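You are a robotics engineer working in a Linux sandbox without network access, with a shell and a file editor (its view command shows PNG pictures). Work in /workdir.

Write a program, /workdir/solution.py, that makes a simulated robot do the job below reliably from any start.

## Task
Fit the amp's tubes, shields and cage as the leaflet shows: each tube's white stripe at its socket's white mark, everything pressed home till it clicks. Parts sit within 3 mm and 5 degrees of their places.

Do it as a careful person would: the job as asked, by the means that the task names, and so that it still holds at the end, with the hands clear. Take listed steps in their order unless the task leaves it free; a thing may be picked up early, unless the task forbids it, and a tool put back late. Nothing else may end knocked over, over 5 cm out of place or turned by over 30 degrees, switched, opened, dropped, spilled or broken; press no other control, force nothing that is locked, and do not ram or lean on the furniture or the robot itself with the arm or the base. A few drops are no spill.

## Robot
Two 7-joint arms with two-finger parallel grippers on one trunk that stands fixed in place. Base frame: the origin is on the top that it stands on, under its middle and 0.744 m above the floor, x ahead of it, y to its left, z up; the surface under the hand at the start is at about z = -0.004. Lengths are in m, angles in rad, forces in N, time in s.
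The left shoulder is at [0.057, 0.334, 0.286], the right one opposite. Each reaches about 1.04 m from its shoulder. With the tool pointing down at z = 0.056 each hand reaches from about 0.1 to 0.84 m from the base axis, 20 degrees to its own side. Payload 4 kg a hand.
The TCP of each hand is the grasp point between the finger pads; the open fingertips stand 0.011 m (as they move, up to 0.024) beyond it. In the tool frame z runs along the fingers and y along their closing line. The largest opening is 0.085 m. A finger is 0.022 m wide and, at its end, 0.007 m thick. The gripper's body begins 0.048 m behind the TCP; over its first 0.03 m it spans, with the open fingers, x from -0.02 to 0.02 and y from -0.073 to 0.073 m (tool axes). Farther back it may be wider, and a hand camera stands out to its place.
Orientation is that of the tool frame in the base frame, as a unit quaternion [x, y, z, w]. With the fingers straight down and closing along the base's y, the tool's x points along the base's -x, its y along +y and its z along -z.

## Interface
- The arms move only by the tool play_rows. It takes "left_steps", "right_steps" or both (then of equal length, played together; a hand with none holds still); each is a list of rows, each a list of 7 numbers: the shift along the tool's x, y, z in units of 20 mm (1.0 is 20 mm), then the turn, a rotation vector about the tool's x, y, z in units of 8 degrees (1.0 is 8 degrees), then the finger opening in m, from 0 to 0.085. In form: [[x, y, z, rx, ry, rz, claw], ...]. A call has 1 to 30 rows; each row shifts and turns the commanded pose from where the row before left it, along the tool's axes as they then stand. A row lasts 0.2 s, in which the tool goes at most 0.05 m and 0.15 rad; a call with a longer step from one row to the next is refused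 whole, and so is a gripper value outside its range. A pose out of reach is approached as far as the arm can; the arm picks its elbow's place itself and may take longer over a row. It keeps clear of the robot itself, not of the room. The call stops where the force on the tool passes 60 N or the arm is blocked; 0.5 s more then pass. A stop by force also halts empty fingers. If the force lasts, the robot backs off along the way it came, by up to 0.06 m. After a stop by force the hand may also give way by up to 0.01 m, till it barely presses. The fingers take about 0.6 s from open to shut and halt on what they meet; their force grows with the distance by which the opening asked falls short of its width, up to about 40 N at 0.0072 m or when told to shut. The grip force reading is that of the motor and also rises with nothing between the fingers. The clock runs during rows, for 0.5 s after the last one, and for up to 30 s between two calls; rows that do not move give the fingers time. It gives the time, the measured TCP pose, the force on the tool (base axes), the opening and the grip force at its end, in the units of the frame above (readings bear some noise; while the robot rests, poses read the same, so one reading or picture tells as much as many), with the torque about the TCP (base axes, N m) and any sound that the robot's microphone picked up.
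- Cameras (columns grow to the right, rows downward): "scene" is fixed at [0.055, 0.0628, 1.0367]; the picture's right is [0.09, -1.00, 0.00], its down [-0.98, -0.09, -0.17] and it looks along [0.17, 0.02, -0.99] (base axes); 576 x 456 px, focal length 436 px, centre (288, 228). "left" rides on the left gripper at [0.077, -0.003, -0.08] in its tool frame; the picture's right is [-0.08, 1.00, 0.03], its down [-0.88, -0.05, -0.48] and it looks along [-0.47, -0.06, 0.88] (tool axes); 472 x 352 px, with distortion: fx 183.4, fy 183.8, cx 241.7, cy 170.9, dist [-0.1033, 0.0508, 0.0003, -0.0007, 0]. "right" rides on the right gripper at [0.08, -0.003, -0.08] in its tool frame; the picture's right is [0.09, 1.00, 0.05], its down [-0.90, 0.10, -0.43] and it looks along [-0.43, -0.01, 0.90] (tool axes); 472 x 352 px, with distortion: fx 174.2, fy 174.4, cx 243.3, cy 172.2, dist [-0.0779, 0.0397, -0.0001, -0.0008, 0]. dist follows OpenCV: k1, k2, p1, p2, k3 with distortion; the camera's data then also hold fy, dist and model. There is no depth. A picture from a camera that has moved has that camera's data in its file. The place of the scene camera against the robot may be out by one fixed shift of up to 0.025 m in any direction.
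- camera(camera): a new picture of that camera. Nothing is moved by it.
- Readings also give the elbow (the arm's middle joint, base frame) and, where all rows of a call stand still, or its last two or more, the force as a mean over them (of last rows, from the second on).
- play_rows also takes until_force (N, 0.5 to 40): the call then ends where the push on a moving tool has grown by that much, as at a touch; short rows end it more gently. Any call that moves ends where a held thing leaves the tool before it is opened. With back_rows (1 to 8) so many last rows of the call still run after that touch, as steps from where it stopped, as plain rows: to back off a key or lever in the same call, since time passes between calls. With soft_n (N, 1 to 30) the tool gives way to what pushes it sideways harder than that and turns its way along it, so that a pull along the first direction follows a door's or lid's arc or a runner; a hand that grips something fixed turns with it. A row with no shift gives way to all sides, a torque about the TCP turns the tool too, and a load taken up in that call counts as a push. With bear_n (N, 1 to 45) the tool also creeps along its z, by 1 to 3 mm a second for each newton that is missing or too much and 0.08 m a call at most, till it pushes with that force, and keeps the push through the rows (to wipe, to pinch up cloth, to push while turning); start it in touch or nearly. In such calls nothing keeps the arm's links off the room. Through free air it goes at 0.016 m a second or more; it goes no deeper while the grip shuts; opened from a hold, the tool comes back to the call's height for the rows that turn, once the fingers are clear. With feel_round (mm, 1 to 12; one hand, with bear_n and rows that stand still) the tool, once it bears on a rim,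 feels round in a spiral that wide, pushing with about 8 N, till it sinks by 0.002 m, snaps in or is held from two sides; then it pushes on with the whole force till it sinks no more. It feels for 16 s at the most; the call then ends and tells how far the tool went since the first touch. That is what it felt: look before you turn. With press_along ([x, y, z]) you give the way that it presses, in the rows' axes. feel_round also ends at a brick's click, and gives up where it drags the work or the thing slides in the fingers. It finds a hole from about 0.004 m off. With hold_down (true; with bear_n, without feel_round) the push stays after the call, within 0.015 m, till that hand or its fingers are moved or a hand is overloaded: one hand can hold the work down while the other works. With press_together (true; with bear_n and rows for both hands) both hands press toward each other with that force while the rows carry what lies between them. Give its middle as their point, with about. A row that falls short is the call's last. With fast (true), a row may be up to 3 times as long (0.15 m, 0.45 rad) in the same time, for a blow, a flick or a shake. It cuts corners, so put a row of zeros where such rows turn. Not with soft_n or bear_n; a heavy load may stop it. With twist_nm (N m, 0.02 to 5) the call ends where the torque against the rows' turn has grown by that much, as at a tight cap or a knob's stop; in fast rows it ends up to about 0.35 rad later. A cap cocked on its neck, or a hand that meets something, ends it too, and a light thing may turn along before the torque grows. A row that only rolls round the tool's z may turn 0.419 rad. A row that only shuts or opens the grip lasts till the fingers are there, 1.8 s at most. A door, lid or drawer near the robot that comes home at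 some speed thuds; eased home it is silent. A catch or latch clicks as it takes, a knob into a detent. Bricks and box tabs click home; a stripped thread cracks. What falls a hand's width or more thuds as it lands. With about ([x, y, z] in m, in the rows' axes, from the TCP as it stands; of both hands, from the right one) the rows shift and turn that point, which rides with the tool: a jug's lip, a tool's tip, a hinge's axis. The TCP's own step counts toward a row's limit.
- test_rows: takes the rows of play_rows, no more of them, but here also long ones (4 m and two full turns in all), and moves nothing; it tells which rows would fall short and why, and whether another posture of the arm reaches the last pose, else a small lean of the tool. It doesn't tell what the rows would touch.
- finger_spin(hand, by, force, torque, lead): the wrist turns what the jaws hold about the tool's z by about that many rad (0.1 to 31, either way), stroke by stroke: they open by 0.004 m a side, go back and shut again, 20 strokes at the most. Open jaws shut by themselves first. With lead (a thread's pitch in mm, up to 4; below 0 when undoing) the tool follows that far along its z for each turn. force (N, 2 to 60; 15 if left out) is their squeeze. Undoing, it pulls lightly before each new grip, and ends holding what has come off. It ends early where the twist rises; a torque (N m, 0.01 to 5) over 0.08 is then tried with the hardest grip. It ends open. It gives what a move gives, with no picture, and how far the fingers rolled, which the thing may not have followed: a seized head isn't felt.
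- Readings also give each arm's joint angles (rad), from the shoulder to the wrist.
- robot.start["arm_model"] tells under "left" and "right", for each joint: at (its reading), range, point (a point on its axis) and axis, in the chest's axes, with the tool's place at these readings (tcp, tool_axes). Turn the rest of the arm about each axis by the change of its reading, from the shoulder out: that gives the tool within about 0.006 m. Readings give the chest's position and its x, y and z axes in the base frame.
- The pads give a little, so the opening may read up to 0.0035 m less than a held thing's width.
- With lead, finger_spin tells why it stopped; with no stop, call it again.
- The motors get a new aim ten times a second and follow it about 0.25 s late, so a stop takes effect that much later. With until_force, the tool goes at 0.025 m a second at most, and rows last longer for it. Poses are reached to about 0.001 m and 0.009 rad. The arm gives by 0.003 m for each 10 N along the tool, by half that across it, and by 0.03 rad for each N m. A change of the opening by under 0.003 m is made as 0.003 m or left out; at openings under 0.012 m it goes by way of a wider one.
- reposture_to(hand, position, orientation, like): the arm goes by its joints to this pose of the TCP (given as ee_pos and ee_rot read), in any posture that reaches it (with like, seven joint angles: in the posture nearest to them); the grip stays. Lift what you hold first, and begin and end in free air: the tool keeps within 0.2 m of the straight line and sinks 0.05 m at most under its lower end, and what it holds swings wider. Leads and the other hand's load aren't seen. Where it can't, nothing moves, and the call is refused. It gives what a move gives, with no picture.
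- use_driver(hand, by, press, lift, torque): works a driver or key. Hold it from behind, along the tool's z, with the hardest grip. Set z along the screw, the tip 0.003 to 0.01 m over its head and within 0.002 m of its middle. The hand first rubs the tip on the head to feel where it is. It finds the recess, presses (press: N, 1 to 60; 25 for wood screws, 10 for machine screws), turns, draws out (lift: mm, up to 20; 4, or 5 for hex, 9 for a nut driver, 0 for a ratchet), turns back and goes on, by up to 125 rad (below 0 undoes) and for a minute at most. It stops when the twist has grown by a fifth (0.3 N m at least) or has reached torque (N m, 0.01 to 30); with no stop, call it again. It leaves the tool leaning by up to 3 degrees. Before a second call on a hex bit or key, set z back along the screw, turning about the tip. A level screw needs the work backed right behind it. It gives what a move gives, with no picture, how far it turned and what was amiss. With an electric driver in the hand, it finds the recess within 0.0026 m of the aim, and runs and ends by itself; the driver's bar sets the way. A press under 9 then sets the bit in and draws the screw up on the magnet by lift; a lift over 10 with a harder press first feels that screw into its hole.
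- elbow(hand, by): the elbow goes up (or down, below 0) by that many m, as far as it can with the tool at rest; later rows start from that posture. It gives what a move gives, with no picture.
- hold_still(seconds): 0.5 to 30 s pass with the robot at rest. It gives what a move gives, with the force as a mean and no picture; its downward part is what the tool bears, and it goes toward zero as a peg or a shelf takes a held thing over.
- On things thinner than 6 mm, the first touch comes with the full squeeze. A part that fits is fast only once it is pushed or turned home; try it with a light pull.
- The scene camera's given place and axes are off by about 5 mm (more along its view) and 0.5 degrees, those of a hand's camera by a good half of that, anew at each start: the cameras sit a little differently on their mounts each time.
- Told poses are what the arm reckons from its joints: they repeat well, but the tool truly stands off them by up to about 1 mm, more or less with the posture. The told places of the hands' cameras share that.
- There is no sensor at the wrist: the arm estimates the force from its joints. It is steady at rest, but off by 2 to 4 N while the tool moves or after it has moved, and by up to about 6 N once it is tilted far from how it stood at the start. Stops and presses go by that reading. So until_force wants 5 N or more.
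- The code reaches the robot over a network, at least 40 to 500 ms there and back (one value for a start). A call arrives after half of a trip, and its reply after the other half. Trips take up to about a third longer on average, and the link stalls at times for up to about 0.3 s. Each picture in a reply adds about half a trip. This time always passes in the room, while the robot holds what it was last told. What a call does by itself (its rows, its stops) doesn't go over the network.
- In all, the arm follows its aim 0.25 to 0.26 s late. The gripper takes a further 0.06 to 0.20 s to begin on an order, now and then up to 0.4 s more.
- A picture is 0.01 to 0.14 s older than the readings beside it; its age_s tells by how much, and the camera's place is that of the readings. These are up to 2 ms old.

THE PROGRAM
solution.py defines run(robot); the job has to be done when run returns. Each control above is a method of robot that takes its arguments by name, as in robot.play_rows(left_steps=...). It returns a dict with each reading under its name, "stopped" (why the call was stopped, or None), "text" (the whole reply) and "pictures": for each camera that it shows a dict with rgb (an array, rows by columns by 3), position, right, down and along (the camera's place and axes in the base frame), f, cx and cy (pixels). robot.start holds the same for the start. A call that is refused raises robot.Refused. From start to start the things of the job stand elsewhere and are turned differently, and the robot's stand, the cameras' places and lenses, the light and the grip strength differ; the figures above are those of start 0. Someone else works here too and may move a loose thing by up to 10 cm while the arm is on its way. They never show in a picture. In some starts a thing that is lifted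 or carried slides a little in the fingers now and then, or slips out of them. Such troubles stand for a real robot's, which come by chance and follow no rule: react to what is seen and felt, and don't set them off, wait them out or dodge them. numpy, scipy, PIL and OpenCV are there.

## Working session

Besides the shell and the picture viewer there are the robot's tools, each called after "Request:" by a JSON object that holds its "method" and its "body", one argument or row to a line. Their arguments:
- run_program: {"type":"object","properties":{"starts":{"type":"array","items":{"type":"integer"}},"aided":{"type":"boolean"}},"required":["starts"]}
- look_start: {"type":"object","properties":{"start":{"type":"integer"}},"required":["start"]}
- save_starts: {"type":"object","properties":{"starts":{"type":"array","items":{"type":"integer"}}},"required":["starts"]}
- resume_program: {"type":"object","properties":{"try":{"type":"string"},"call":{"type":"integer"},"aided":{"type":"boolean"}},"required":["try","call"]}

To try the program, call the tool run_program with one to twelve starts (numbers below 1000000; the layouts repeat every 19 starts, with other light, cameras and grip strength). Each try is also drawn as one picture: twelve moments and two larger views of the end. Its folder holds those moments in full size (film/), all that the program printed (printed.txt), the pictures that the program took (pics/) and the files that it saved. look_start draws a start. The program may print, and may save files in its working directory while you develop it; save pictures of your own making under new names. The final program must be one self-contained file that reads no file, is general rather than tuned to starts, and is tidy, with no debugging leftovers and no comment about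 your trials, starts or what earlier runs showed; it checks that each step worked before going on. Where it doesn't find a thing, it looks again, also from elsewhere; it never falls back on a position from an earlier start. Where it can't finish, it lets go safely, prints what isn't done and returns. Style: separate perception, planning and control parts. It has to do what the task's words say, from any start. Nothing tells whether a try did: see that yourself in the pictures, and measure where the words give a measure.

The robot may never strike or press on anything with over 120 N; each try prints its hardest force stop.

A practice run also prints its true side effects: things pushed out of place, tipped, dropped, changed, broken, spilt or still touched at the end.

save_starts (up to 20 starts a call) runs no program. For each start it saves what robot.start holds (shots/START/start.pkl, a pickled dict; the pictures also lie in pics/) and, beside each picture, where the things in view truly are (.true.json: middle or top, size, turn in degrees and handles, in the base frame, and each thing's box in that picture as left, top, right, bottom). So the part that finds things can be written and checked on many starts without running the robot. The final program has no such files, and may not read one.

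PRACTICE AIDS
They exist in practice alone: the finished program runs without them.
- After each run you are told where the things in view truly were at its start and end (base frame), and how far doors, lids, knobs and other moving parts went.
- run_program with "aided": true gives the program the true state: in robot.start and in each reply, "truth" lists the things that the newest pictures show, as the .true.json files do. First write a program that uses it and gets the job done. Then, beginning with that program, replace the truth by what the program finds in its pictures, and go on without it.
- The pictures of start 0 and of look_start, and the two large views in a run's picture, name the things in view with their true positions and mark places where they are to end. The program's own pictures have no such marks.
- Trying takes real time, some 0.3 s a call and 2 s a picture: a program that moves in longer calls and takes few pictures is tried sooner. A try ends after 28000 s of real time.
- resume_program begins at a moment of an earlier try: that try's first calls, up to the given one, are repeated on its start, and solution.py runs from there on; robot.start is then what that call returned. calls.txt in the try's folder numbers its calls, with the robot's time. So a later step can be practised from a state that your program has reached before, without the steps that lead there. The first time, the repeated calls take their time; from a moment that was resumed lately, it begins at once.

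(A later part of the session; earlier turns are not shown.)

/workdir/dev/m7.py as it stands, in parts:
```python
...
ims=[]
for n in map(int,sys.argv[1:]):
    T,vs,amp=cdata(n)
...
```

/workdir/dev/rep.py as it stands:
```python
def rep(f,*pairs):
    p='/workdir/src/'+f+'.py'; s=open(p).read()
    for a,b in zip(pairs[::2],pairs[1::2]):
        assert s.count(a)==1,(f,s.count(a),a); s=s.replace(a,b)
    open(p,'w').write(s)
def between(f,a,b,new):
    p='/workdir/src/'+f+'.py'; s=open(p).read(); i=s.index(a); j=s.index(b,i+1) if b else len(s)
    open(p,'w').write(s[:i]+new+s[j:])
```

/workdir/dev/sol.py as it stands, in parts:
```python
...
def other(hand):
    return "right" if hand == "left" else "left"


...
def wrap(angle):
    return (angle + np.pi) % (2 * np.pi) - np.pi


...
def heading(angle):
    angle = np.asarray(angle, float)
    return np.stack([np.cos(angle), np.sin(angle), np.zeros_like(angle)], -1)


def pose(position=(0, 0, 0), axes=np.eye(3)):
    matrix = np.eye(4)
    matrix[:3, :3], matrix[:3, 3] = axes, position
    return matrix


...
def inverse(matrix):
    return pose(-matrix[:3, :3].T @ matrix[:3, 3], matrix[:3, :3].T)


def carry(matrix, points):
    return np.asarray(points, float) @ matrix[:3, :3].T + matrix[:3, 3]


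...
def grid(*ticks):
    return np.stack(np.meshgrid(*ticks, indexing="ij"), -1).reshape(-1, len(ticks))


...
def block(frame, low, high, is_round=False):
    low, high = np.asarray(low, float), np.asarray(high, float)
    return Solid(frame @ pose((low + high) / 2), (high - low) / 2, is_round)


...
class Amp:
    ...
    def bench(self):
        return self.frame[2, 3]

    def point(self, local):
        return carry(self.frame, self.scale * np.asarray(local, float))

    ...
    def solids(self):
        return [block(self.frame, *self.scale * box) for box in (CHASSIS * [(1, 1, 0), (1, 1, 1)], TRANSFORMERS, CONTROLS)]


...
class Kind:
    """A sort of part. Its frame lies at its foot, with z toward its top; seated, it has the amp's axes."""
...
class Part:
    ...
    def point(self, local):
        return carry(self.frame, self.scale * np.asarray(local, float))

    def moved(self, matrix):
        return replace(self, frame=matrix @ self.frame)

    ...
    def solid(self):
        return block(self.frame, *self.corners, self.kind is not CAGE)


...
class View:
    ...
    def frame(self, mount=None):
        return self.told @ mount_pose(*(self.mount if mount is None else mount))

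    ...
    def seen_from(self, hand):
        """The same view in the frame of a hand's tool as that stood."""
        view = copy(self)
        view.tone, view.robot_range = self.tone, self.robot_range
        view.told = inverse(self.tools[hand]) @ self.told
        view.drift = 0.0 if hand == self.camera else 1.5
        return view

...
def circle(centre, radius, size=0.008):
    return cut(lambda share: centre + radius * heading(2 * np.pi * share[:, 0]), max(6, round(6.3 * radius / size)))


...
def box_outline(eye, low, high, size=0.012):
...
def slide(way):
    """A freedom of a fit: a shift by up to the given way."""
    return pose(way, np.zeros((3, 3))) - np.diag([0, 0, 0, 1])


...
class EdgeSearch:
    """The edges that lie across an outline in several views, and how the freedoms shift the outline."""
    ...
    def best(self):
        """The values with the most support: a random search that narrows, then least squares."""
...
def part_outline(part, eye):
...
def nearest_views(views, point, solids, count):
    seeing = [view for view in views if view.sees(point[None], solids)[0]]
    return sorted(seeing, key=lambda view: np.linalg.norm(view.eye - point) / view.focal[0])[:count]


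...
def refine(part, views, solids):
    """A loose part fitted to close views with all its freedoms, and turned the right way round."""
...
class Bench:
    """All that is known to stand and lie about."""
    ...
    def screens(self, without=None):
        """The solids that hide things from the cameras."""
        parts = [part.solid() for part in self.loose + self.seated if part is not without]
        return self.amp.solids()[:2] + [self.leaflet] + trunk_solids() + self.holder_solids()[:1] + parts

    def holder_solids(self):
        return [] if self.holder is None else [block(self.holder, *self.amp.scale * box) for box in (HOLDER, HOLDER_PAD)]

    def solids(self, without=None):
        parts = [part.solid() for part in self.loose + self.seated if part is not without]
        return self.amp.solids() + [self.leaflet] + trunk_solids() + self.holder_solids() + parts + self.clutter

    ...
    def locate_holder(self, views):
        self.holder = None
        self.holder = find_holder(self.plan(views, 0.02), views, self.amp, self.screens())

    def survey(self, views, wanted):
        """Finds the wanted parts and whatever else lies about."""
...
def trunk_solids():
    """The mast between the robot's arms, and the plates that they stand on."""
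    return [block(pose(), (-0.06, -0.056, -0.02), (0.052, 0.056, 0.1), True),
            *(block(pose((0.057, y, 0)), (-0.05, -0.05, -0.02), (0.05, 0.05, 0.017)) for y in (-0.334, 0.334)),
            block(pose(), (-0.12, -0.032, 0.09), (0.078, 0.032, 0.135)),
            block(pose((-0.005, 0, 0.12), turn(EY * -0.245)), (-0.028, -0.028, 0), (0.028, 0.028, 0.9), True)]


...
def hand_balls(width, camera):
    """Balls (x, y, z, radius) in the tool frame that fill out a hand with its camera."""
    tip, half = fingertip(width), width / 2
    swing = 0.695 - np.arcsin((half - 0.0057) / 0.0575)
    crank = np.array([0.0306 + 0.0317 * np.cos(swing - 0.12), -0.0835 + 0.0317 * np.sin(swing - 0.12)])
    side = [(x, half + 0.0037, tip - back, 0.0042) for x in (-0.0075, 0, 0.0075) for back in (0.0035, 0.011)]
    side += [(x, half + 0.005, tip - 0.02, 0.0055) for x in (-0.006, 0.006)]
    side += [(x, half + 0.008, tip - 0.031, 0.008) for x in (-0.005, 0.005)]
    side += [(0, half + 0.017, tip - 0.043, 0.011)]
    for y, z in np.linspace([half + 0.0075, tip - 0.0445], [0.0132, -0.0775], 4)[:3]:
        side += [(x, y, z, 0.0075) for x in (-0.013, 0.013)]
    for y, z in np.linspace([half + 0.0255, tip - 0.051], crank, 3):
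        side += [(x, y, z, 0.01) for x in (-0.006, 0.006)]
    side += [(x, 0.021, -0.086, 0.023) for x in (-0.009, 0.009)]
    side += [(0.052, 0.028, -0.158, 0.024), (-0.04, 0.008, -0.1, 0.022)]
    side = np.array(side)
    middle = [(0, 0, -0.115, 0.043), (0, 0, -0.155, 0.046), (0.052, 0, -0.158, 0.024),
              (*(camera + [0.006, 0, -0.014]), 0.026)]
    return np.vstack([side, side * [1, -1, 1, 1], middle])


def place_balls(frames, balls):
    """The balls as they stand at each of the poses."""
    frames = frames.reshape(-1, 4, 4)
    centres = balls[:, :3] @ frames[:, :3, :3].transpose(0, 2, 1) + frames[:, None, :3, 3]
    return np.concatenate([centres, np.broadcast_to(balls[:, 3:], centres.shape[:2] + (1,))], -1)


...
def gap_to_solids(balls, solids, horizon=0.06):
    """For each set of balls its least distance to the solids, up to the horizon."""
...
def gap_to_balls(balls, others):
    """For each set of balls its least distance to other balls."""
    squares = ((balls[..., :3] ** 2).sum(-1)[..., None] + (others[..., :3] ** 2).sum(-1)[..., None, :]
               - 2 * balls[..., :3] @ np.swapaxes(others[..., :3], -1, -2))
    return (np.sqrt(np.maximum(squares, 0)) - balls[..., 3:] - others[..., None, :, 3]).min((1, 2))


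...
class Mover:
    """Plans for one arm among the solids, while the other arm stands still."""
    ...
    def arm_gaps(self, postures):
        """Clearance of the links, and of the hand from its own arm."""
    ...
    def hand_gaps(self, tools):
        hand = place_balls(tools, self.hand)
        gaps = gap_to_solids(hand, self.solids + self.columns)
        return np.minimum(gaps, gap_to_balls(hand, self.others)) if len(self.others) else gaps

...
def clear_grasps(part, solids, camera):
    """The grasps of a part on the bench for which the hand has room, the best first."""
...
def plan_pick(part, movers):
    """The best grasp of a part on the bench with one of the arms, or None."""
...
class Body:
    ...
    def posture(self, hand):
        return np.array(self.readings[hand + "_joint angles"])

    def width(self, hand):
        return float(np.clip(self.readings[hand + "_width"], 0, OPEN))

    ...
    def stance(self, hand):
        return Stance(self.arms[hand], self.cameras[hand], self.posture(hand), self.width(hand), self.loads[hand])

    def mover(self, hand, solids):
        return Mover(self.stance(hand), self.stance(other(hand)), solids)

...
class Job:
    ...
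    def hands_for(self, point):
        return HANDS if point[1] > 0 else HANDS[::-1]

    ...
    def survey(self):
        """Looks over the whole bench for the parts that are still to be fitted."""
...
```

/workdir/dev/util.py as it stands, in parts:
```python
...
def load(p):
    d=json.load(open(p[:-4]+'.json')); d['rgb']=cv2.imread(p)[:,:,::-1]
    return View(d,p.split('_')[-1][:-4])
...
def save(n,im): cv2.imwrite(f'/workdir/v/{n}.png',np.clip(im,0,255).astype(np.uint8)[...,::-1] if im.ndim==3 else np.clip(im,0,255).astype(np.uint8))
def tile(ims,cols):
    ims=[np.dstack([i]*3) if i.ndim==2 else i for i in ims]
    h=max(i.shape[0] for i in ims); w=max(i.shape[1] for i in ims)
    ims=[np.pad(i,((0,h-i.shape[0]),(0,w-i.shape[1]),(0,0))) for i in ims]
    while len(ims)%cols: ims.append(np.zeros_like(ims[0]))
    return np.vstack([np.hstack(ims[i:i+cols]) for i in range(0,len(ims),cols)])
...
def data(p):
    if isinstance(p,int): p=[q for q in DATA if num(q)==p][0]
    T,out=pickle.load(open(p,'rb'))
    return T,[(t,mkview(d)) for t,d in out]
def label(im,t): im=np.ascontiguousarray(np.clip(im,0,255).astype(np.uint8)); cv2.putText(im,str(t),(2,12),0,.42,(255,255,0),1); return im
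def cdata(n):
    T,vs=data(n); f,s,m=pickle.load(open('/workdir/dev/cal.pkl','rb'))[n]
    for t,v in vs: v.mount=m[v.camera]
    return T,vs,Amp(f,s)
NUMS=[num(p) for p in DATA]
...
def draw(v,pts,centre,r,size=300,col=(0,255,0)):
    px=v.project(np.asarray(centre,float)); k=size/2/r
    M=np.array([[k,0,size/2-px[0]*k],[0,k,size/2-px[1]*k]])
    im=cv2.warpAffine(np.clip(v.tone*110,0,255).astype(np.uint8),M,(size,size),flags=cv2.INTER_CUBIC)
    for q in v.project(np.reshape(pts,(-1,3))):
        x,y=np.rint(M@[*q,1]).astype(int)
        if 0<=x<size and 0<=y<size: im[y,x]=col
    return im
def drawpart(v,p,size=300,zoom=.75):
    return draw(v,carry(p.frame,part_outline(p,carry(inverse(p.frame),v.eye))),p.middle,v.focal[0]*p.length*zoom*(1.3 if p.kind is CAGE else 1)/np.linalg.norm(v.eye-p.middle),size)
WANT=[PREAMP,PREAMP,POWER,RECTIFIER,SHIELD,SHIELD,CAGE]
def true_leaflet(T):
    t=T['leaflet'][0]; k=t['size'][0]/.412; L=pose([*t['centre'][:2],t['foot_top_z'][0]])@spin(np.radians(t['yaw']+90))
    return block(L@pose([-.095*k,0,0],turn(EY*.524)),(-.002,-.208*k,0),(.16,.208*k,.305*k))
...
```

```bash
cd /workdir && cat >> dev/util.py <<'E'
import types
_m=types.ModuleType('sol'); _m.__dict__.update(globals()); sys.modules['sol']=_m
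def N(run,i):
    return pickle.load(open(glob.glob(f'/workdir/runs/{run}/n/{i:03d}_*.pkl')[0],'rb'))
def notes(pat,tag):
    for p in sorted(glob.glob(f'/workdir/runs/{pat}/n/*_{tag}.pkl')):
        yield p.split('/')[3]+'/'+p.split('/')[-1][:3],pickle.load(open(p,'rb'))
E
cat > dev/s1.py <<'E'
exec(open('/workdir/dev/util.py').read())
ims=[]
for i in (11,14,35,58):
    k=N('017_start8',i)
    for v in k['views']:
        ims.append(label(drawpart(v.seen_from(k['hand']),k['found'],220),i))
save('a',tile(ims,7))
E
python3 dev/s1.py
```

```text
(no output)
```

View /workdir/v/a.png

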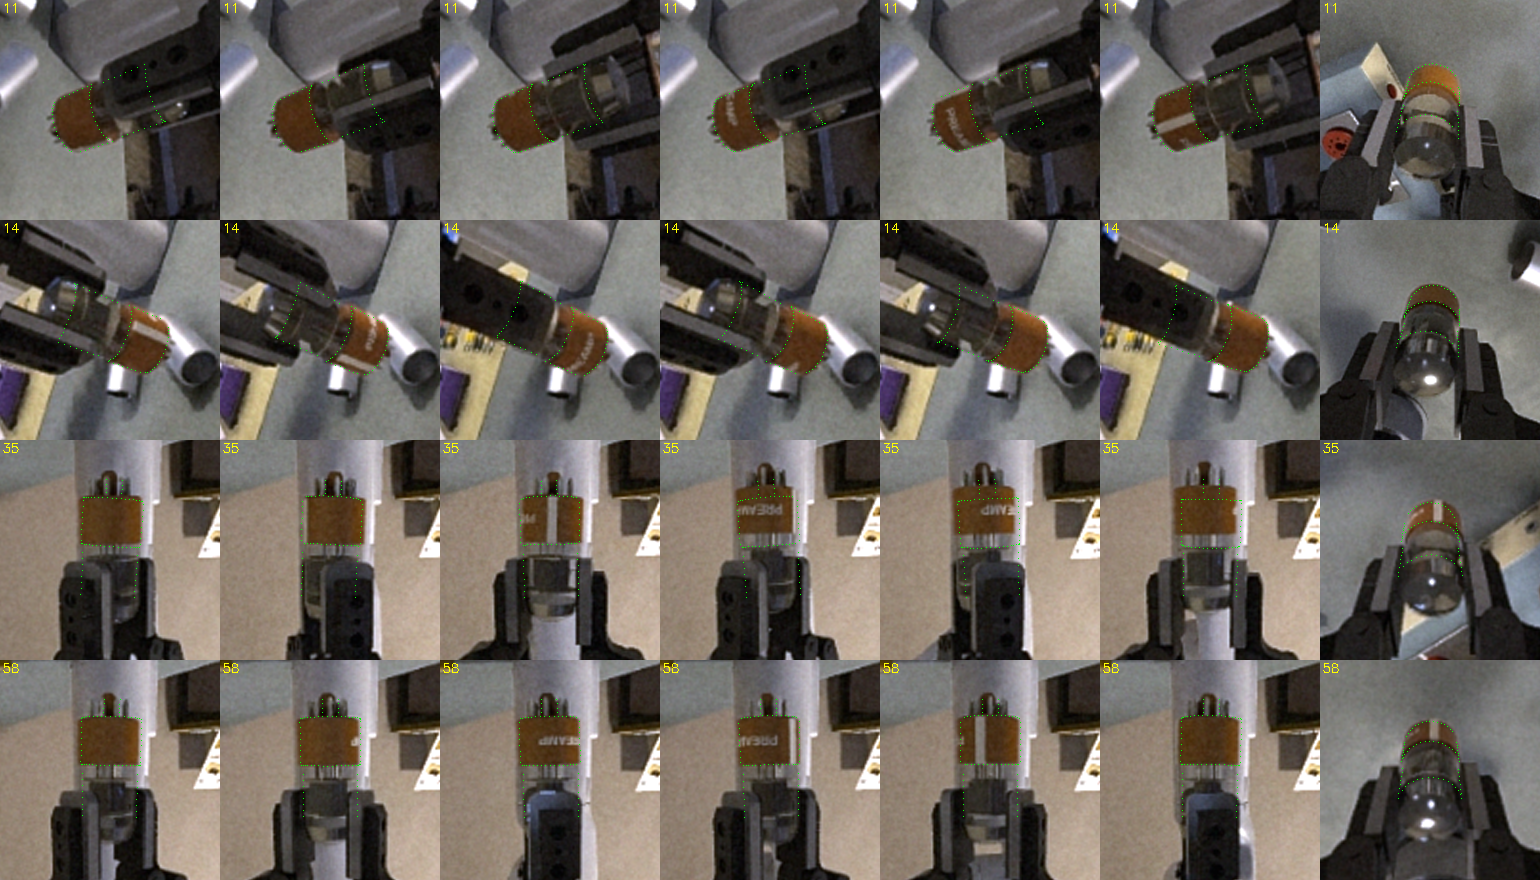

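```bash
cd /workdir && cat > dev/s2.py <<'E'
exec(open('/workdir/dev/util.py').read())
def truth_of(k,p):
    key=p.kind.name.split()[0]
    return min((t for t in k['truth'] if key in t['name']),key=lambda t:np.linalg.norm(np.array(t['centre'])-p.middle))
for name,k in notes('017*','inspect'):
    f=k['found']; h=k['hand']
    V=[v.seen_from(h) for v in k['views'][:-1]]
    pads=EZ*.012
    S=EdgeSearch(partial(part_outline,f),f.frame,np.array([slide(EX*.001),slide(EZ*.001),slide(EY*.001)]),V,())
    val=S.best()
    tool=k['views'][-1].tools[h]; p=f.moved(tool); t=truth_of(k,p)
    s=''
    if f.kind.is_tube and k['stripe']:
        d=p.frame[:3,:3]@heading(k['stripe']); s='stripe err %.1f'%np.degrees(wrap(np.arctan2(d[1],d[0])-np.radians(t['yaw']-90)))
    print(name,f.kind.name,h,'score %.2f'%f.score,'pos err',(p.middle-t['centre'])*1000,'drift',val[3:]*1.5,s, 'dist %.3f'%np.linalg.norm(V[0].eye-f.point(EZ*.02)))
E
python3 dev/s2.py
```

```text
017_start0/011 preamp tube left score 0.58 pos err [-0.4695 -0.1535 -0.6435] drift [-0.2235  0.6172] stripe err -2.8 dist 0.151
017_start7/011 preamp tube right score 0.31 pos err [-0.0729  0.2927  4.0349] drift [ 1.1092 -1.3094] stripe err 4.0 dist 0.144
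017_start8/011 preamp tube right score 0.50 pos err [-0.7987  0.4558 -1.6934] drift [ 0.2794 -0.3366]  dist 0.147
017_start8/014 preamp tube right score 0.56 pos err [ 0.4746 -0.3606  0.1068] drift [0.1359 0.3738] stripe err -0.4 dist 0.147
017_start8/035 preamp tube left score 0.33 pos err [-1.8559  0.963   4.6288] drift [ 1.564  -0.0823] stripe err -4.4 dist 0.172
017_start8/058 preamp tube left score 0.67 pos err [-0.7932 -0.1659 -0.0923] drift [-1.3042  0.0235] stripe err 4.3 dist 0.170
017_start8/073 power tube left score 0.55 pos err [ 0.0253  0.4013 -0.7935] drift [ 0.1558 -0.6601] stripe err 2.1 dist 0.150
017_start8/088 rectifier left score 0.47 pos err [0.1297 0.0768 0.2468] drift [ 1.082  -0.6433] stripe err 2.8 dist 0.149
017_start8/110 shield left score 0.58 pos err [0.4746 0.3408 1.1672] drift [1.1788 0.7147]  dist 0.172
017_start8/135 shield left score 0.54 pos err [-0.1887  0.6196  0.2929] drift [0.8395 0.4797]  dist 0.171
017_start8/152 shield left score 0.58 pos err [ 0.0041 -0.1334  2.199 ] drift [0.935  0.6353]  dist 0.166
017_start8/172 cage left score 0.52 pos err [ 0.5305 -0.6926  0.4083] drift [-1.4604  0.5728]  dist 0.211
```

```bash
cd /workdir && cat > solution.py <<'E'
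import numpy as np
def run(robot):
    def show(tag,r):
        T=robot.camera(camera='left')['truth']
        print(tag,r['left_ee_pos'],r['left_ft_force'],r['left_wrist_torque'],r.get('heard'),(r['stopped'] or '')[:30],[(t['centre'],t['yaw'],t['tilt']) for t in T if 'chassis' in t['name'] or ('preamp' in t['name'] and t['centre'][2]>.05)])
    show('ease',robot.play_rows(left_steps=[[0,0,-.2,0,0,0,0]]))
    for i in range(4): show('twist',robot.play_rows(left_steps=[[0,0,0,0,0,.25,0]]))
    for i in range(2): show('back',robot.play_rows(left_steps=[[0,0,0,0,0,-.25,0]]))
    for i in range(6): show('pull',robot.play_rows(left_steps=[[0,0,-.15,0,0,0,0]]))
    for i in range(8): show('push',robot.play_rows(left_steps=[[0,0,.15,0,0,0,0]]))
E
```

```text
(no output)
```

Request:
{"method": "resume_program", "body": {
  "try": "017_start0",
  "call": 173,
  "aided": true
}}

```text
start 0: the program ran to its end; ended at 473 s after 42 calls; force stops 0; side effects: amp preamp a is still touched; picture: runs/018_start0/film.png
truly, at the start (base frame, m): preamp tube middle [0.184, 0.22, 0.01], turned -36.0 degrees; preamp tube middle [0.474, 0.296, 0.01], turned 171.0 degrees; power tube middle [0.377, 0.22, 0.011], turned -109.0 degrees; rectifier tube middle [0.305, 0.272, 0.052], turned 63.0 degrees; tube shield middle [0.223, -0.033, 0.014], turned 39.0 degrees; tube shield middle [0.166, -0.234, 0.014], turned -9.0 degrees; tube cage middle [0.417, -0.272, 0.021], turned 110.0 degrees; black tone knob middle [0.437, 0.385, 0.004], turned -61.0 degrees; amp chassis middle [0.394, 0.014, 0.057], turned -90.0 degrees; tube holder middle [0.332, 0.278, 0.007], turned -78.0 degrees; gold volume knob middle [0.343, 0.424, 0.004], turned -95.0 degrees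; leaflet middle [0.619, 0.025, 0.126], turned -90.0 degrees; black tone knob middle [0.288, 0.412, 0.004], turned -110.0 degrees; soapbar pickup middle [0.376, 0.541, 0.011], turned 41.0 degrees; soapbar pickup middle [0.307, 0.501, 0.011], turned 13.0 degrees
truly, at the end (base frame, m): preamp tube middle [0.365, 0.115, 0.09], turned -86.0 degrees; preamp tube middle [0.474, 0.296, 0.01], turned 171.0 degrees; power tube middle [0.377, 0.22, 0.011], turned -109.0 degrees; rectifier tube middle [0.305, 0.272, 0.052], turned 63.0 degrees; tube shield middle [0.223, -0.033, 0.014], turned 39.0 degrees; tube shield middle [0.166, -0.234, 0.014], turned -9.0 degrees; tube cage middle [0.417, -0.272, 0.021], turned 110.0 degrees; amp chassis middle [0.393, 0.013, 0.057], turned -89.0 degrees; tube holder middle [0.332, 0.278, 0.007], turned -78.0 degrees; leaflet middle [0.619, 0.025, 0.126], turned -90.0 degrees; black tone knob middle [0.437, 0.385, 0.004], turned -61.0 degrees; black tone knob middle [0.288, 0.412, 0.004], turned -110.0 degrees; gold volume knob middle [0.343, 0.424, 0.004], turned -95.0 degrees; gold volume knob middle [0.194, 0.417, 0.004], turned -122.0 degrees; soapbar pickup middle [0.307, 0.501, 0.011], turned 13.0 degrees; patch plug middle [0.254, -0.618, 0.003], turned -84.0 degrees
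6, 0.09], -87.0, 0), ([0.394, 0.014, 0.057], -90.0, 0)]
twist [0.3649, 0.1158, 0.1194] [0.9, 0.6, 2.0] [-0.25, -0.13, 0.87] None  [([0.368, 0.116, 0.09], -87.0, 0), ([0.394, 0.014, 0.057], -90.0, 0)]
back [0.3648, 0.1158, 0.1194] [1.8, 1.7, 1.8] [-0.3, -0.06, -0.01] None  [([0.368, 0.116, 0.09], -87.0, 0), ([0.394, 0.014, 0.057], -90.0, 0)]
back [0.3647, 0.1157, 0.1194] [2.5, 2.6, 1.3] [-0.38, -0.1, -0.56] None  [([0.368, 0.116, 0.09], -87.0, 0), ([0.394, 0.014, 0.057], -90.0, 0)]
pull [0.3647, 0.1157, 0.1194] [2.5, 1.9, -5.9] [-0.41, -0.17, -0.55] None  [([0.368, 0.116, 0.09], -87.0, 0), ([0.394, 0.014, 0.057], -90.0, 0)]
pull [0.3639, 0.1151, 0.1194] [4.8, 0.1, -13.8] [-0.28, -0.15, -0.26] None  [([0.367, 0.116, 0.09], -87.0, 0), ([0.394, 0.014, 0.057], -90.0, 0)]
pull [0.3616, 0.1143, 0.1197] [1.1, -1.4, -19.5] [-0.27, -0.07, 0.03] None  [([0.365, 0.115, 0.09], -86.0, 0), ([0.393, 0.013, 0.057], -89.0, 0)]
pull [0.3636, 0.1147, 0.1307] [0.9, 0.7, -1.2] [-0.28, 0.06, 0.03] pop  [([0.367, 0.115, 0.101], -86.0, 1), ([0.393, 0.013, 0.057], -89.0, 0)]
pull [0.3642, 0.1149, 0.1329] [0.4, 0.4, -0.9] [-0.22, 0.06, 0.03] None  [([0.367, 0.115, 0.104], -86.0, 1), ([0.393, 0.013, 0.057], -89.0, 0)]
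pull [0.3642, 0.1149, 0.1362] [0.4, 1.1, -0.9] [-0.35, 0.15, 0.05] None  [([0.367, 0.115, 0.107], -86.0, 1), ([0.393, 0.013, 0.057], -89.0, 0)]
push [0.3639, 0.1151, 0.1337] [0.7, 1.3, -0.2] [-0.38, 0.14, 0.04] None  [([0.367, 0.116, 0.104], -86.0, 1), ([0.393, 0.013, 0.057], -89.0, 0)]
push [0.3642, 0.1151, 0.1306] [1.0, 1.3, 0.1] [-0.37, 0.23, 0.03] None  [([0.367, 0.116, 0.101], -86.0, 1), ([0.393, 0.013, 0.057], -89.0, 0)]
push [0.3633, 0.115, 0.1276] [-1.4, 0.0, -0.5] [-0.26, 0.32, 0.13] None  [([0.366, 0.115, 0.098], -86.0, 1), ([0.393, 0.013, 0.057], -89.0, 0)]
push [0.3632, 0.1147, 0.1239] [-1.8, 0.6, -0.2] [-0.23, 0.38, 0.06] None  [([0.366, 0.115, 0.095], -86.0, 1), ([0.393, 0.013, 0.057], -89.0, 0)]
push [0.363, 0.1145, 0.1214] [-2.5, 0.6, 0.2] [-0.1, 0.34, 0.1] None  [([0.366, 0.115, 0.092], -86.0, 1), ([0.393, 0.013, 0.057], -89.0, 0)]
push [0.363, 0.1146, 0.1204] [-5.1, 0.6, 5.1] [0.05, 0.34, 0.12] None  [([0.366, 0.115, 0.091], -86.0, 2), ([0.393, 0.013, 0.057], -89.0, 0)]
push [0.3618, 0.1144, 0.1192] [-9.6, 1.6, 12.1] [0.05, 0.03, 0.17] snap  [([0.365, 0.115, 0.09], -86.0, 0), ([0.393, 0.013, 0.057], -89.0, 0)]
push [0.3619, 0.1145, 0.1192] [-12.1, 2.0, 21.1] [0.12, 0.13, 0.13] None  [([0.365, 0.115, 0.09], -86.0, 0), ([0.393, 0.013, 0.057], -89.0, 0)]
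```

```bash
cd /workdir && cat > dev/s3.py <<'E'
exec(open('/workdir/dev/util.py').read())
ims=[[],[]]
for r,a,b in [('017_start0',11,12),('017_start7',11,12),('017_start8',11,15),('017_start8',73,74),('017_start8',88,89),('017_start8',110,111),('017_start8',172,173)]:
    k=N(r,a); p=k['found']
    for j,i in enumerate((a,b)):
        v=N(r,i)['views'][-1].seen_from(k['hand'])
        ims[j].append(label(draw(v,carry(p.frame,part_outline(p,carry(inverse(p.frame),v.eye)))[:,1],p.middle,55 if p.kind is not CAGE else 110,230),i))
save('a',tile(ims[0]+ims[1],7))
E
python3 dev/s3.py
```

```text
(no output)
```

View /workdir/v/a.png

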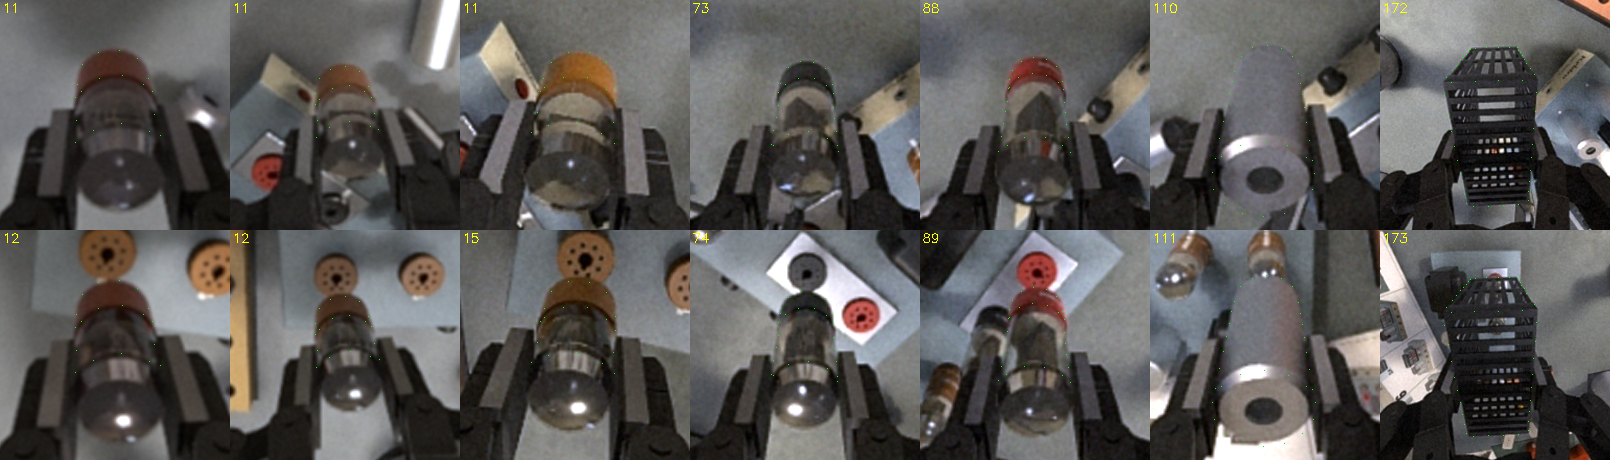

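```bash
cd /workdir && ls runs/017_start7/n/ck* ; sed -n '236,256p' runs/017_start7/calls.txt; cat > dev/s4.py <<'E'
exec(open('/workdir/dev/util.py').read())
import time
job=pickle.load(open(sorted(glob.glob('runs/017_start7/n/ck_2*.pkl'))[1],'rb'))
b=job.body
for h in HANDS: print(h,b.posture(h),b.tool(h)[:3,3],b.tool(h)[:3,2],b.width(h))
m=b.mover('left',job.solids())
q=b.posture('left')[None]
print('arm',m.arm_gaps(q),'hand',m.hand_gaps(b.tool('left')[None]))
hand=place_balls(b.tool('left'),m.hand)
print([round(float(gap_to_solids(hand,[s])[0]),3) for s in m.solids+m.columns],gap_to_balls(hand,m.others))
k=N('017_start0',21); g=k['grasp']; B=k['bench']; p=k['part']
print(g, p.frame, B.amp.bench)
for s in [block(pose(), (-1, -2, -1), (2, 2, B.amp.bench))]+B.solids(p):
    d=gap_to_solids(place_balls(g.tool,hand_balls(g.opening,b.cameras['left'][:3,3])),[s])[0]
    if d<.01: print(d,s.frame[:3,3],s.half)
print(B.holder)
E
python3 dev/s4.py;  sed -n '196,202p' runs/017_start0/calls.txt
```

```text
runs/017_start7/n/ck_201.pkl
runs/017_start7/n/ck_250.pkl
runs/017_start7/n/ck_254.pkl
runs/017_start7/n/ck_258.pkl
runs/017_start7/n/ck_46.pkl
236 554.3 s camera
237 555.9 s play_rows
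238 556.8 s play_rows
239 557.9 s play_rows
240 560.5 s play_rows
241 562.0 s play_rows
242 563.3 s play_rows
243 565.0 s play_rows
244 568.9 s reposture_to
245 570.4 s play_rows
246 571.4 s play_rows
247 575.1 s reposture_to
248 578.1 s reposture_to
249 581.9 s play_rows
250 583.0 s play_rows
251 584.1 s play_rows
252 585.5 s reposture_to
253 589.4 s play_rows
254 590.4 s play_rows
255 591.5 s play_rows
256 592.9 s reposture_to
left [-1.196  0.761 -1.969  1.628  0.714  1.799  2.433] [0.3798 0.3998 0.3596] [ 0.     0.004 -1.   ] 0.085
right [ 0.084  0.218 -1.084  2.087  0.232  0.962 -2.546] [ 0.2098 -0.0798  0.2099] [-0.0032  0.0023 -1.    ] 0.028
arm [0.06] hand [0.06]
[0.06, 0.06, 0.06, 0.06, 0.06, 0.06, 0.06, 0.06, 0.06, 0.06, 0.06, 0.06, 0.06, 0.06, 0.06, 0.06, 0.06, 0.06, 0.06, 0.06, 0.06, 0.06, 0.06, 0.06, 0.06, 0.06, 0.06, 0.06, 0.06, 0.06, 0.06, 0.06, 0.06, 0.06, 0.06] [0.3849]
Grasp(tool=array([[ 0.086 , -0.9963,  0.0001,  0.4751],
       [-0.9963, -0.086 , -0.0013,  0.2837],
       [ 0.0013,  0.    , -1.    ,  0.0248],
       [ 0.    ,  0.    ,  0.    ,  1.    ]]), opening=np.float64(0.03584433374968034), width=np.float64(0.02684433374968034), cost=np.float64(1.3353096946650886), hand='left', posture=array([ 0.4186,  0.5651,  0.4432,  1.9206, -0.353 ,  0.732 ,  1.7149])) [[-0.0001  0.9963 -0.086   0.4769]
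 [ 0.0013  0.086   0.9963  0.2625]
 [ 1.     -0.     -0.0013  0.0108]
 [ 0.      0.      0.      1.    ]] -0.0036291833933646883
0.004484935654810489 [ 0.5     0.     -0.5018] [1.5    2.     0.4982]
0.0025902149218036737 [0.3317 0.2777 0.0082] [0.1125 0.0232 0.009 ]
0.0038861796369711087 [ 0.3317  0.2777 -0.0022] [0.1134 0.0284 0.0014]
[[ 0.9762 -0.217   0.      0.3317]
 [ 0.217   0.9762  0.      0.2777]
 [ 0.      0.      1.     -0.0036]
 [ 0.      0.      0.      1.    ]]
196 511.2 s camera
197 512.3 s play_rows
198 513.4 s play_rows
199 516.2 s play_rows
200 517.3 s play_rows
201 518.6 s play_rows
202 520.3 s play_rows
```

```bash
cd /workdir && cat > solution.py <<'E'
import numpy as np
def run(robot):
    def show(tag,r):
        print(tag,r['left_ee_pos'],r['left_ft_force'],r['left_wrist_torque'],r['left_width'],(r['stopped'] or '')[:30])
    for i in range(10): show('down',robot.play_rows(left_steps=[[0,0,.2,0,0,0,.0358]]))
    robot.camera(camera='left'); robot.camera(camera='scene')
E
```

```text
(no output)
```

Request:
{"method": "resume_program", "body": {
  "try": "017_start0",
  "call": 198,
  "aided": true
}}

```text
start 0: the program ran to its end; ended at 523 s after 12 calls; force stops 0; side effects: the hand isn't clear of amp preamp b; picture: runs/019_start0/film.png
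truly, at the start (base frame, m): preamp tube middle [0.184, 0.22, 0.01], turned -36.0 degrees; preamp tube middle [0.474, 0.296, 0.01], turned 171.0 degrees; power tube middle [0.377, 0.22, 0.011], turned -109.0 degrees; rectifier tube middle [0.305, 0.272, 0.052], turned 63.0 degrees; tube shield middle [0.223, -0.033, 0.014], turned 39.0 degrees; tube shield middle [0.166, -0.234, 0.014], turned -9.0 degrees; tube cage middle [0.417, -0.272, 0.021], turned 110.0 degrees; black tone knob middle [0.437, 0.385, 0.004], turned -61.0 degrees; amp chassis middle [0.394, 0.014, 0.057], turned -90.0 degrees; tube holder middle [0.332, 0.278, 0.007], turned -78.0 degrees; gold volume knob middle [0.343, 0.424, 0.004], turned -95.0 degrees; leaflet middle [0.619, 0.025, 0.126], turned -90.0 degrees; black tone knob middle [0.288, 0.412, 0.004], turned -110.0 degrees; soapbar pickup middle [0.376, 0.541, 0.011], turned 41.0 degrees; soapbar pickup middle [0.307, 0.501, 0.011], turned 13.0 degrees
truly, at the end (base frame, m): preamp tube middle [0.368, 0.116, 0.09], turned -87.0 degrees; preamp tube middle [0.474, 0.296, 0.01], turned 171.0 degrees; power tube middle [0.377, 0.22, 0.011], turned -109.0 degrees; rectifier tube middle [0.303, 0.272, 0.052], turned 63.0 degrees; tube shield middle [0.223, -0.033, 0.014], turned 39.0 degrees; tube shield middle [0.166, -0.234, 0.014], turned -9.0 degrees; tube cage middle [0.417, -0.272, 0.021], turned 110.0 degrees; black tone knob middle [0.437, 0.385, 0.004], turned -61.0 degrees; tube holder middle [0.33, 0.278, 0.007], turned -78.0 degrees; gold volume knob middle [0.343, 0.424, 0.004], turned -95.0 degrees; soapbar pickup middle [0.307, 0.501, 0.011], turned 13.0 degrees; amp chassis middle [0.394, 0.014, 0.057], turned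 -90.0 degrees; leaflet middle [0.619, 0.025, 0.126], turned -90.0 degrees; gold volume knob middle [0.194, 0.417, 0.004], turned -122.0 degrees; soapbar pickup middle [0.176, 0.515, 0.011], turned -21.0 degrees; patch plug middle [0.254, -0.618, 0.003], turned -84.0 degrees
down [0.4752, 0.2839, 0.0602] [-0.8, 0.4, 0.0] [-0.16, 0.01, 0.15] 0.0356 
down [0.4751, 0.2839, 0.057] [-0.4, -0.3, -0.2] [-0.04, 0.02, 0.29] 0.0356 
down [0.475, 0.2836, 0.0526] [-0.1, -0.3, -0.3] [0.04, -0.01, 0.34] 0.0356 
down [0.4756, 0.2835, 0.0484] [-0.3, -0.6, -0.7] [0.06, -0.04, 0.13] 0.0356 
down [0.4753, 0.2835, 0.0452] [0.3, 0.1, -0.3] [-0.11, 0.01, 0.04] 0.0356 
down [0.475, 0.2837, 0.0407] [0.1, 0.6, -0.4] [-0.1, -0.05, 0.15] 0.0356 
down [0.475, 0.2835, 0.0366] [-0.2, 0.9, -0.2] [-0.16, -0.05, 0.17] 0.0356 
down [0.4755, 0.2834, 0.0331] [0.7, 0.7, 0.4] [-0.16, 0.05, 0.05] 0.0356 
down [0.4751, 0.2832, 0.0285] [0.0, 0.6, -0.1] [-0.35, -0.03, 0.13] 0.0356 
down [0.4755, 0.2836, 0.025] [1.0, -0.2, 0.0] [-0.24, 0.19, 0.16] 0.0356
```

```bash
cd /workdir && ls runs/019_start0/pics | tail -4; cat > dev/s5.py <<'E'
exec(open('/workdir/dev/util.py').read())
k=N('017_start0',21); g=k['grasp']; B=k['bench']; p=k['part']
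print(data(0)[0]['tube holder'],B.amp.scale)
V=N('017_start0',20)['views']+N('017_start0',22)['views']
v=load(sorted(glob.glob('runs/019_start0/pics/*left.png'))[-1]); v.mount=V[0].mount; V.append(v)
ims=[]
for v in V:
    pts=np.vstack([carry(B.holder,box_outline(carry(inverse(B.holder),v.eye),*B.amp.scale*b)) for b in (HOLDER,)]).reshape(-1,3)
    ims.append(draw(v,pts,(.46,.285,.015),v.focal[0]*.05/np.linalg.norm(v.eye-p.middle),450))
save('a',tile(ims,3))
E
python3 dev/s5.py
```

```text
246_left.json
246_left.png
247_scene.json
247_scene.png
[{'name': 'tube holder', 'centre': [0.332, 0.278, 0.007], 'size': [0.057, 0.227, 0.021], 'yaw': -78.0, 'tilt': 0, 'foot_top_z': [-0.004, 0.017]}] 0.9452230193549415
```

View /workdir/v/a.png

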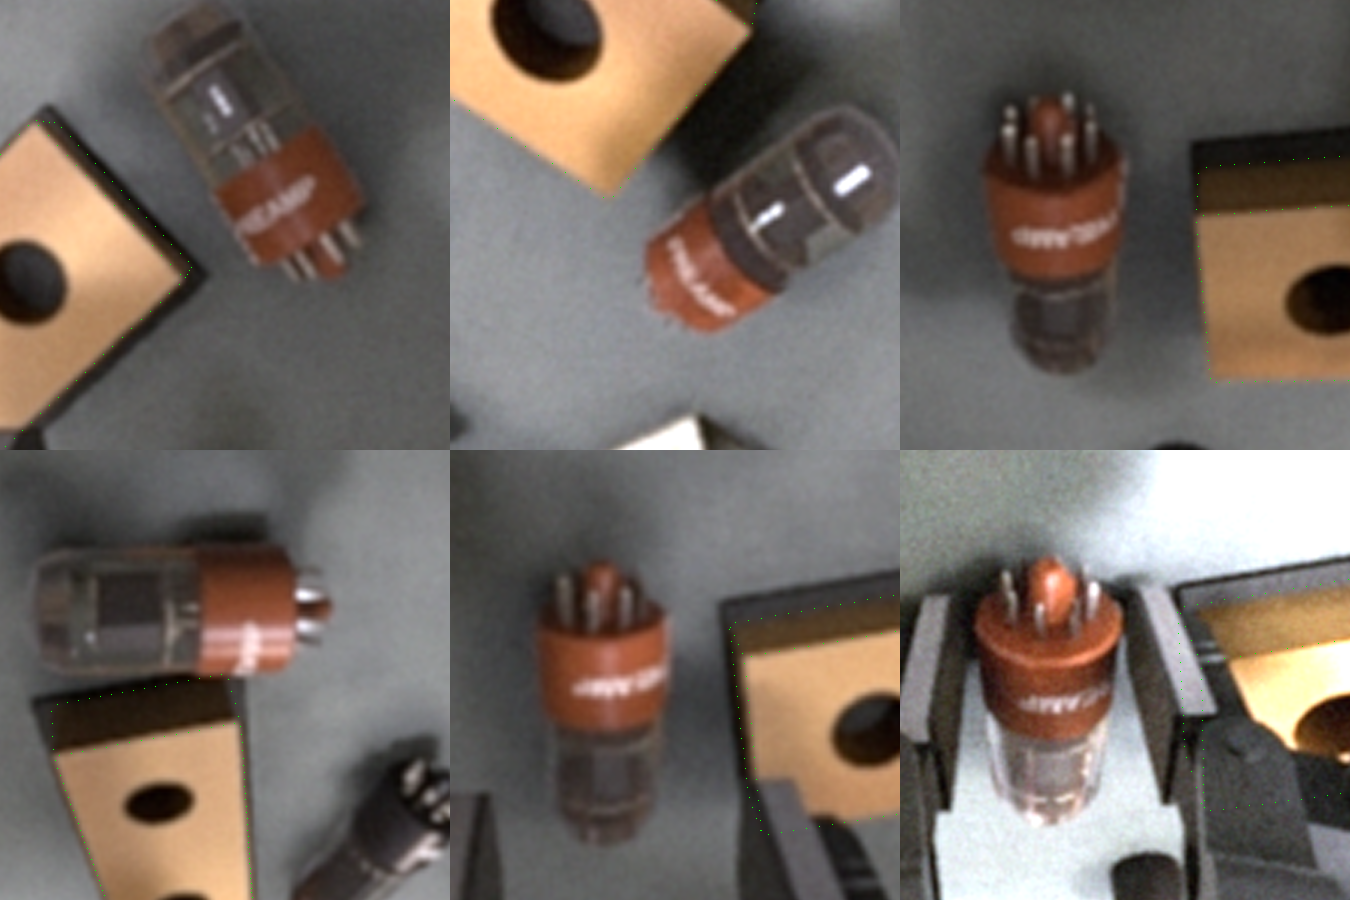

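```bash
cd /workdir && cat dev/t_sur.py | head -30; python3 - <<'E'
exec(open('dev/rep.py').read())
rep('n_world','''    side = [(x, half + 0.0037, tip - back, 0.0042) for x in (-0.0075, 0, 0.0075) for back in (0.0035, 0.011)]
    side += [(x, half + 0.005, tip - 0.02, 0.0055) for x in (-0.006, 0.006)]
    side += [(x, half + 0.008, tip - 0.031, 0.008) for x in (-0.005, 0.005)]
''','''    side = [(x, half + radius - 0.0005, tip - back, radius) for back, radius in ((0.0035, 0.0042), (0.01, 0.0052))
            for x in (radius - 0.0117, 0, 0.0117 - radius)]
    side += [(x, half + 0.007, tip - 0.019, 0.007) for x in (-0.005, 0.005)]
    side += [(x, half + 0.009, tip - 0.031, 0.009) for x in (-0.004, 0.004)]
''')
E
cat > dev/mkbench.py <<'E'
exec(open('/workdir/dev/util.py').read())
Kind.__reduce__=lambda k:{'preamp tube':'PREAMP','power tube':'POWER','rectifier':'RECTIFIER','shield':'SHIELD','cage':'CAGE'}[k.name]
for n in NUMS[int(sys.argv[1])::2]:
    T,vs,amp=cdata(n); V=[v for t,v in vs if t in('survey',)]
    b=Bench(amp,true_leaflet(T)); b.locate_holder(V); b.survey(V,WANT)
    close=[v for t,v in vs if t not in('survey','over','cal')]
    for p in b.loose:
        f=refine(p,nearest_views(close,p.middle,b.screens(p),4),b.screens(p))
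        if f.score>.2: p.frame=f.frame
    pickle.dump(b,open(f'/workdir/dev/bench_{n}.pkl','wb')); print(n,len(b.loose),flush=True)
E
(python3 dev/mkbench.py 0 & python3 dev/mkbench.py 1; wait) | tr '\n' ';'
```

```text
from util import *
import time
from multiprocessing import Pool
cv2.setNumThreads(1)
W=[PREAMP,PREAMP,POWER,RECTIFIER,SHIELD,SHIELD,CAGE]
def one(n):
    T,vs,amp=cdata(n); V=[v for t,v in vs[:2]]+[v for t,v in vs if t=='survey']; t0=time.time()
    L=true_leaflet(T);DEBUG['leaflet']=0; l=T['leaflet'][0]; t1=time.time()
    if L is None: return n,f'{n} no leaflet {DEBUG["leaflet"]}',None
    foot=carry(L.frame,L.half*[-1,0,-1]); e=carry(inverse(pose(l['centre'])@spin(np.radians(l['yaw']+90))),foot)
    s=f'{n}';_=f"{n} leaf {DEBUG['leaflet']:.2f} {(e[0]+l['size'][1]/2)*1e3:.0f} {e[1]*1e3:.0f} {(L.half[1]*2-.004-l['size'][0])*1e3:.0f}"
    b=Bench(amp,L); b.survey(V,W)
    s+=f" hold {np.round(DEBUG['holder'],2)} {np.linalg.norm(b.holder[:2,3]-T['tube holder'][0]['centre'][:2])*1e3 if b.holder is not None else -1:.0f} |"
    for name,k in KN.items():
        C=np.array([t['centre'] for t in T[name]]); F=[(np.linalg.norm(C-p.middle,axis=1),p) for p in DEBUG['found'] if p.kind is k]
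        s+=' '+k.name[:3]+' '+','.join('%.2f'%max([0]+[p.score for d,p in F if d[i]<.006]) for i in range(len(C)))+'/%.2f'%max([0]+[p.score for d,p in F if d.min()>.02])
        s+=''.join('!' for d,p in F if p in b.loose and d.min()>.006)
    return n,s+f' {t1-t0:.0f}s {time.time()-t1:.0f}s',(L.frame,L.half,b.holder,[(p.kind.name,p.frame,p.score) for p in b.loose])
if __name__=='__main__':
    out=pickle.load(open('sur.pkl','rb')) if os.path.exists('sur.pkl') else {}
    with Pool(2) as P:
        for n,s,o in P.imap(one,list(map(int,sys.argv[1:])) or NUMS): print(s,flush=True); out[n]=o
    pickle.dump(out,open('sur.pkl','wb'))
0 7;1 7;2 7;3 7;4 7;5 6;6 7;7 7;8 7;9 5;10 7;11 7;12 7;13 6;14 7;15 7;16 7;17 7;18 7;20 7;22 7;28 7;
```

```bash
cd /workdir && python3 - <<'E'
s=open('dev/mkbench.py').read().replace("V=[v for t,v in vs if t in('survey',)]","V=[v for t,v in vs[:2]]+[v for t,v in vs if t=='survey']").replace("NUMS[int(sys.argv[1])::2]","map(int,sys.argv[1:])").replace("for n in map","FOUND=.15\nfor n in map")
open('dev/mkbench.py','w').write(s)
E
python3 dev/mkbench.py 5 9 13
cat >> dev/util.py <<'E'
class _R:
    def __init__(s,n): s.start=pickle.load(open(f'/workdir/shots/{n}/start.pkl','rb'))
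def mkjob(n):
    j=Job(_R(n)); j.bench=pickle.load(open(f'/workdir/dev/bench_{n}.pkl','rb')); return j
E
cat > dev/t_pick.py <<'E'
exec(open('/workdir/dev/util.py').read())
for n in NUMS:
    j=mkjob(n); body=j.body; s=f'{n} '
    for kind in WANT:
        opts=[]
        for part in [p for p in j.bench.loose if p.kind is kind]:
            g=plan_pick(part, {hand: Mover(body.stance(hand), body.stance(other(hand)), j.solids(part, 0), np.empty((0, 4))) for hand in j.hands_for(part.middle)})
            opts.append((g.cost if g else 99,part,g))
        if not opts: continue
        c,part,g=min(opts,key=lambda o:o[0]); 
        s+=f' {kind.name[:3]} '+(f'{c:.1f}{g.hand[0]}' if g else f'NONE({len(clear_grasps(part,j.solids(part,0),body.cameras["left"]))})')
        j.bench.loose.remove(part)
    print(s,flush=True)
E
python3 dev/t_pick.py
```

```text
5 7
9 6
13 7
0  pre 1.4r pre 2.9l pow 0.7l rec 0.2l shi 0.3r shi 1.1r cag NONE(10)
1  pre 0.3l pre 0.5l pow 0.8l rec 0.3l shi 0.5r shi 1.0r cag 0.5r
2  pre 0.3l pre 1.4r pow 0.3l rec 0.3l shi 0.6r shi 0.8r cag 1.6r
3  pre 0.6l pre 1.1l pow 0.6l rec 0.2l shi 0.8r shi 1.2r cag 0.7r
4  pre 0.7l pre NONE(2) pow NONE(0) rec 0.2l shi 1.4l shi 1.5r cag 1.3l
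5  pre 1.3l pre 1.6l pow 0.1l rec 3.7l shi 0.3r shi 0.4r cag NONE(0)
6  pre 0.9l pre 2.4l pow 0.3l rec 0.4l shi 0.5r shi 0.9r cag 1.4l
7  pre 0.3l pre 0.9l pow 0.1l rec 0.3l shi 0.4r shi 1.6l cag 1.3l
8  pre 0.4l pre 1.6l pow 0.2l rec 0.2l shi 0.4r shi 0.5r cag 0.4r
9  pre NONE(0) pre NONE(0) rec 3.6l shi 0.5r shi 0.8r cag 0.3r
10  pre 2.1r pre NONE(0) pow 0.7l rec NONE(2) shi 0.5r shi 1.0r cag 0.3r
11  pre 0.6l pre NONE(0) pow 0.3l rec NONE(0) shi 0.2r shi 1.0r cag 1.3l
12  pre 1.9r pre NONE(0) pow 0.3l rec 0.8l shi 0.4r shi 2.2l cag NONE(0)
13  pre 1.7l pre 1.8r pow 1.2r rec NONE(48) shi 1.0r shi 1.2r cag 0.4r
14  pre 0.3l pre 1.4r pow 0.2l rec 0.7l shi 0.5r shi 0.7r cag 1.5l
15  pre 1.4r pre 2.2l pow 4.1l rec 1.3r shi 0.3r shi 1.1r cag 0.8r
16  pre 0.3l pre 2.2l pow 0.4l rec 0.1l shi 0.5l shi 1.0r cag NONE(0)
17  pre 1.4r pre 4.1l pow 2.6l rec 3.3l shi 0.7r shi 1.1r cag NONE(7)
18  pre 1.1l pre NONE(0) pow 0.1l rec 1.6l shi 0.7r shi 0.8r cag 1.5l
20  pre 0.3l pre 0.6l pow NONE(0) rec 0.6l shi 0.5r shi 1.0r cag 0.5r
22  pre 0.5l pre 1.2l pow 0.5l rec 0.2l shi 0.8r shi 1.0r cag 0.5r
28  pre NONE(0) pre NONE(0) pow 3.3l rec 3.2l shi 0.4r shi 0.8r cag 0.3r
```

```bash
cd /workdir && cat >> dev/util.py <<'E'
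def schem(b,extra=(),k=560,lines=()):
    im=np.full((int(.72*k),int(.95*k),3),40,np.uint8)
    px=lambda p:(int((.5-p[1])*k),int((.7-p[0])*k))
    def poly(s,col):
        c=carry(s.frame,grid((-1,1),(-1,1),(-1,1))*s.half) if not(s.is_round and s.frame[2,2]>.9) else carry(s.frame,heading(np.arange(0,6.3,.3))*s.half[0])
        cv2.polylines(im,[cv2.convexHull(np.array([px(q) for q in c]))],True,col)
    for s in b.amp.solids()+[b.leaflet]+trunk_solids()[:3]+b.holder_solids()[:1]+b.clutter: poly(s,(150,150,150))
    for p,col in [(p,{PREAMP:(255,160,0),POWER:(0,200,255),RECTIFIER:(255,50,50)}.get(p.kind,(255,255,255))) for p in b.loose]+[(p,(0,255,0)) for p in extra]:
        poly(p.solid(),col); cv2.circle(im,px(p.frame[:3,3]),3,col,-1)
    for a,c in lines: cv2.arrowedLine(im,px(a),px(c),(255,0,255))
    return im
E
python3 - <<'E'
exec(open('/workdir/dev/util.py').read())
save('a',tile([label(schem(mkjob(n).bench),n) for n in (0,4,5,9,10,11,12,13,16,17,18,20)],3))
E
```

```text
(no output)
```

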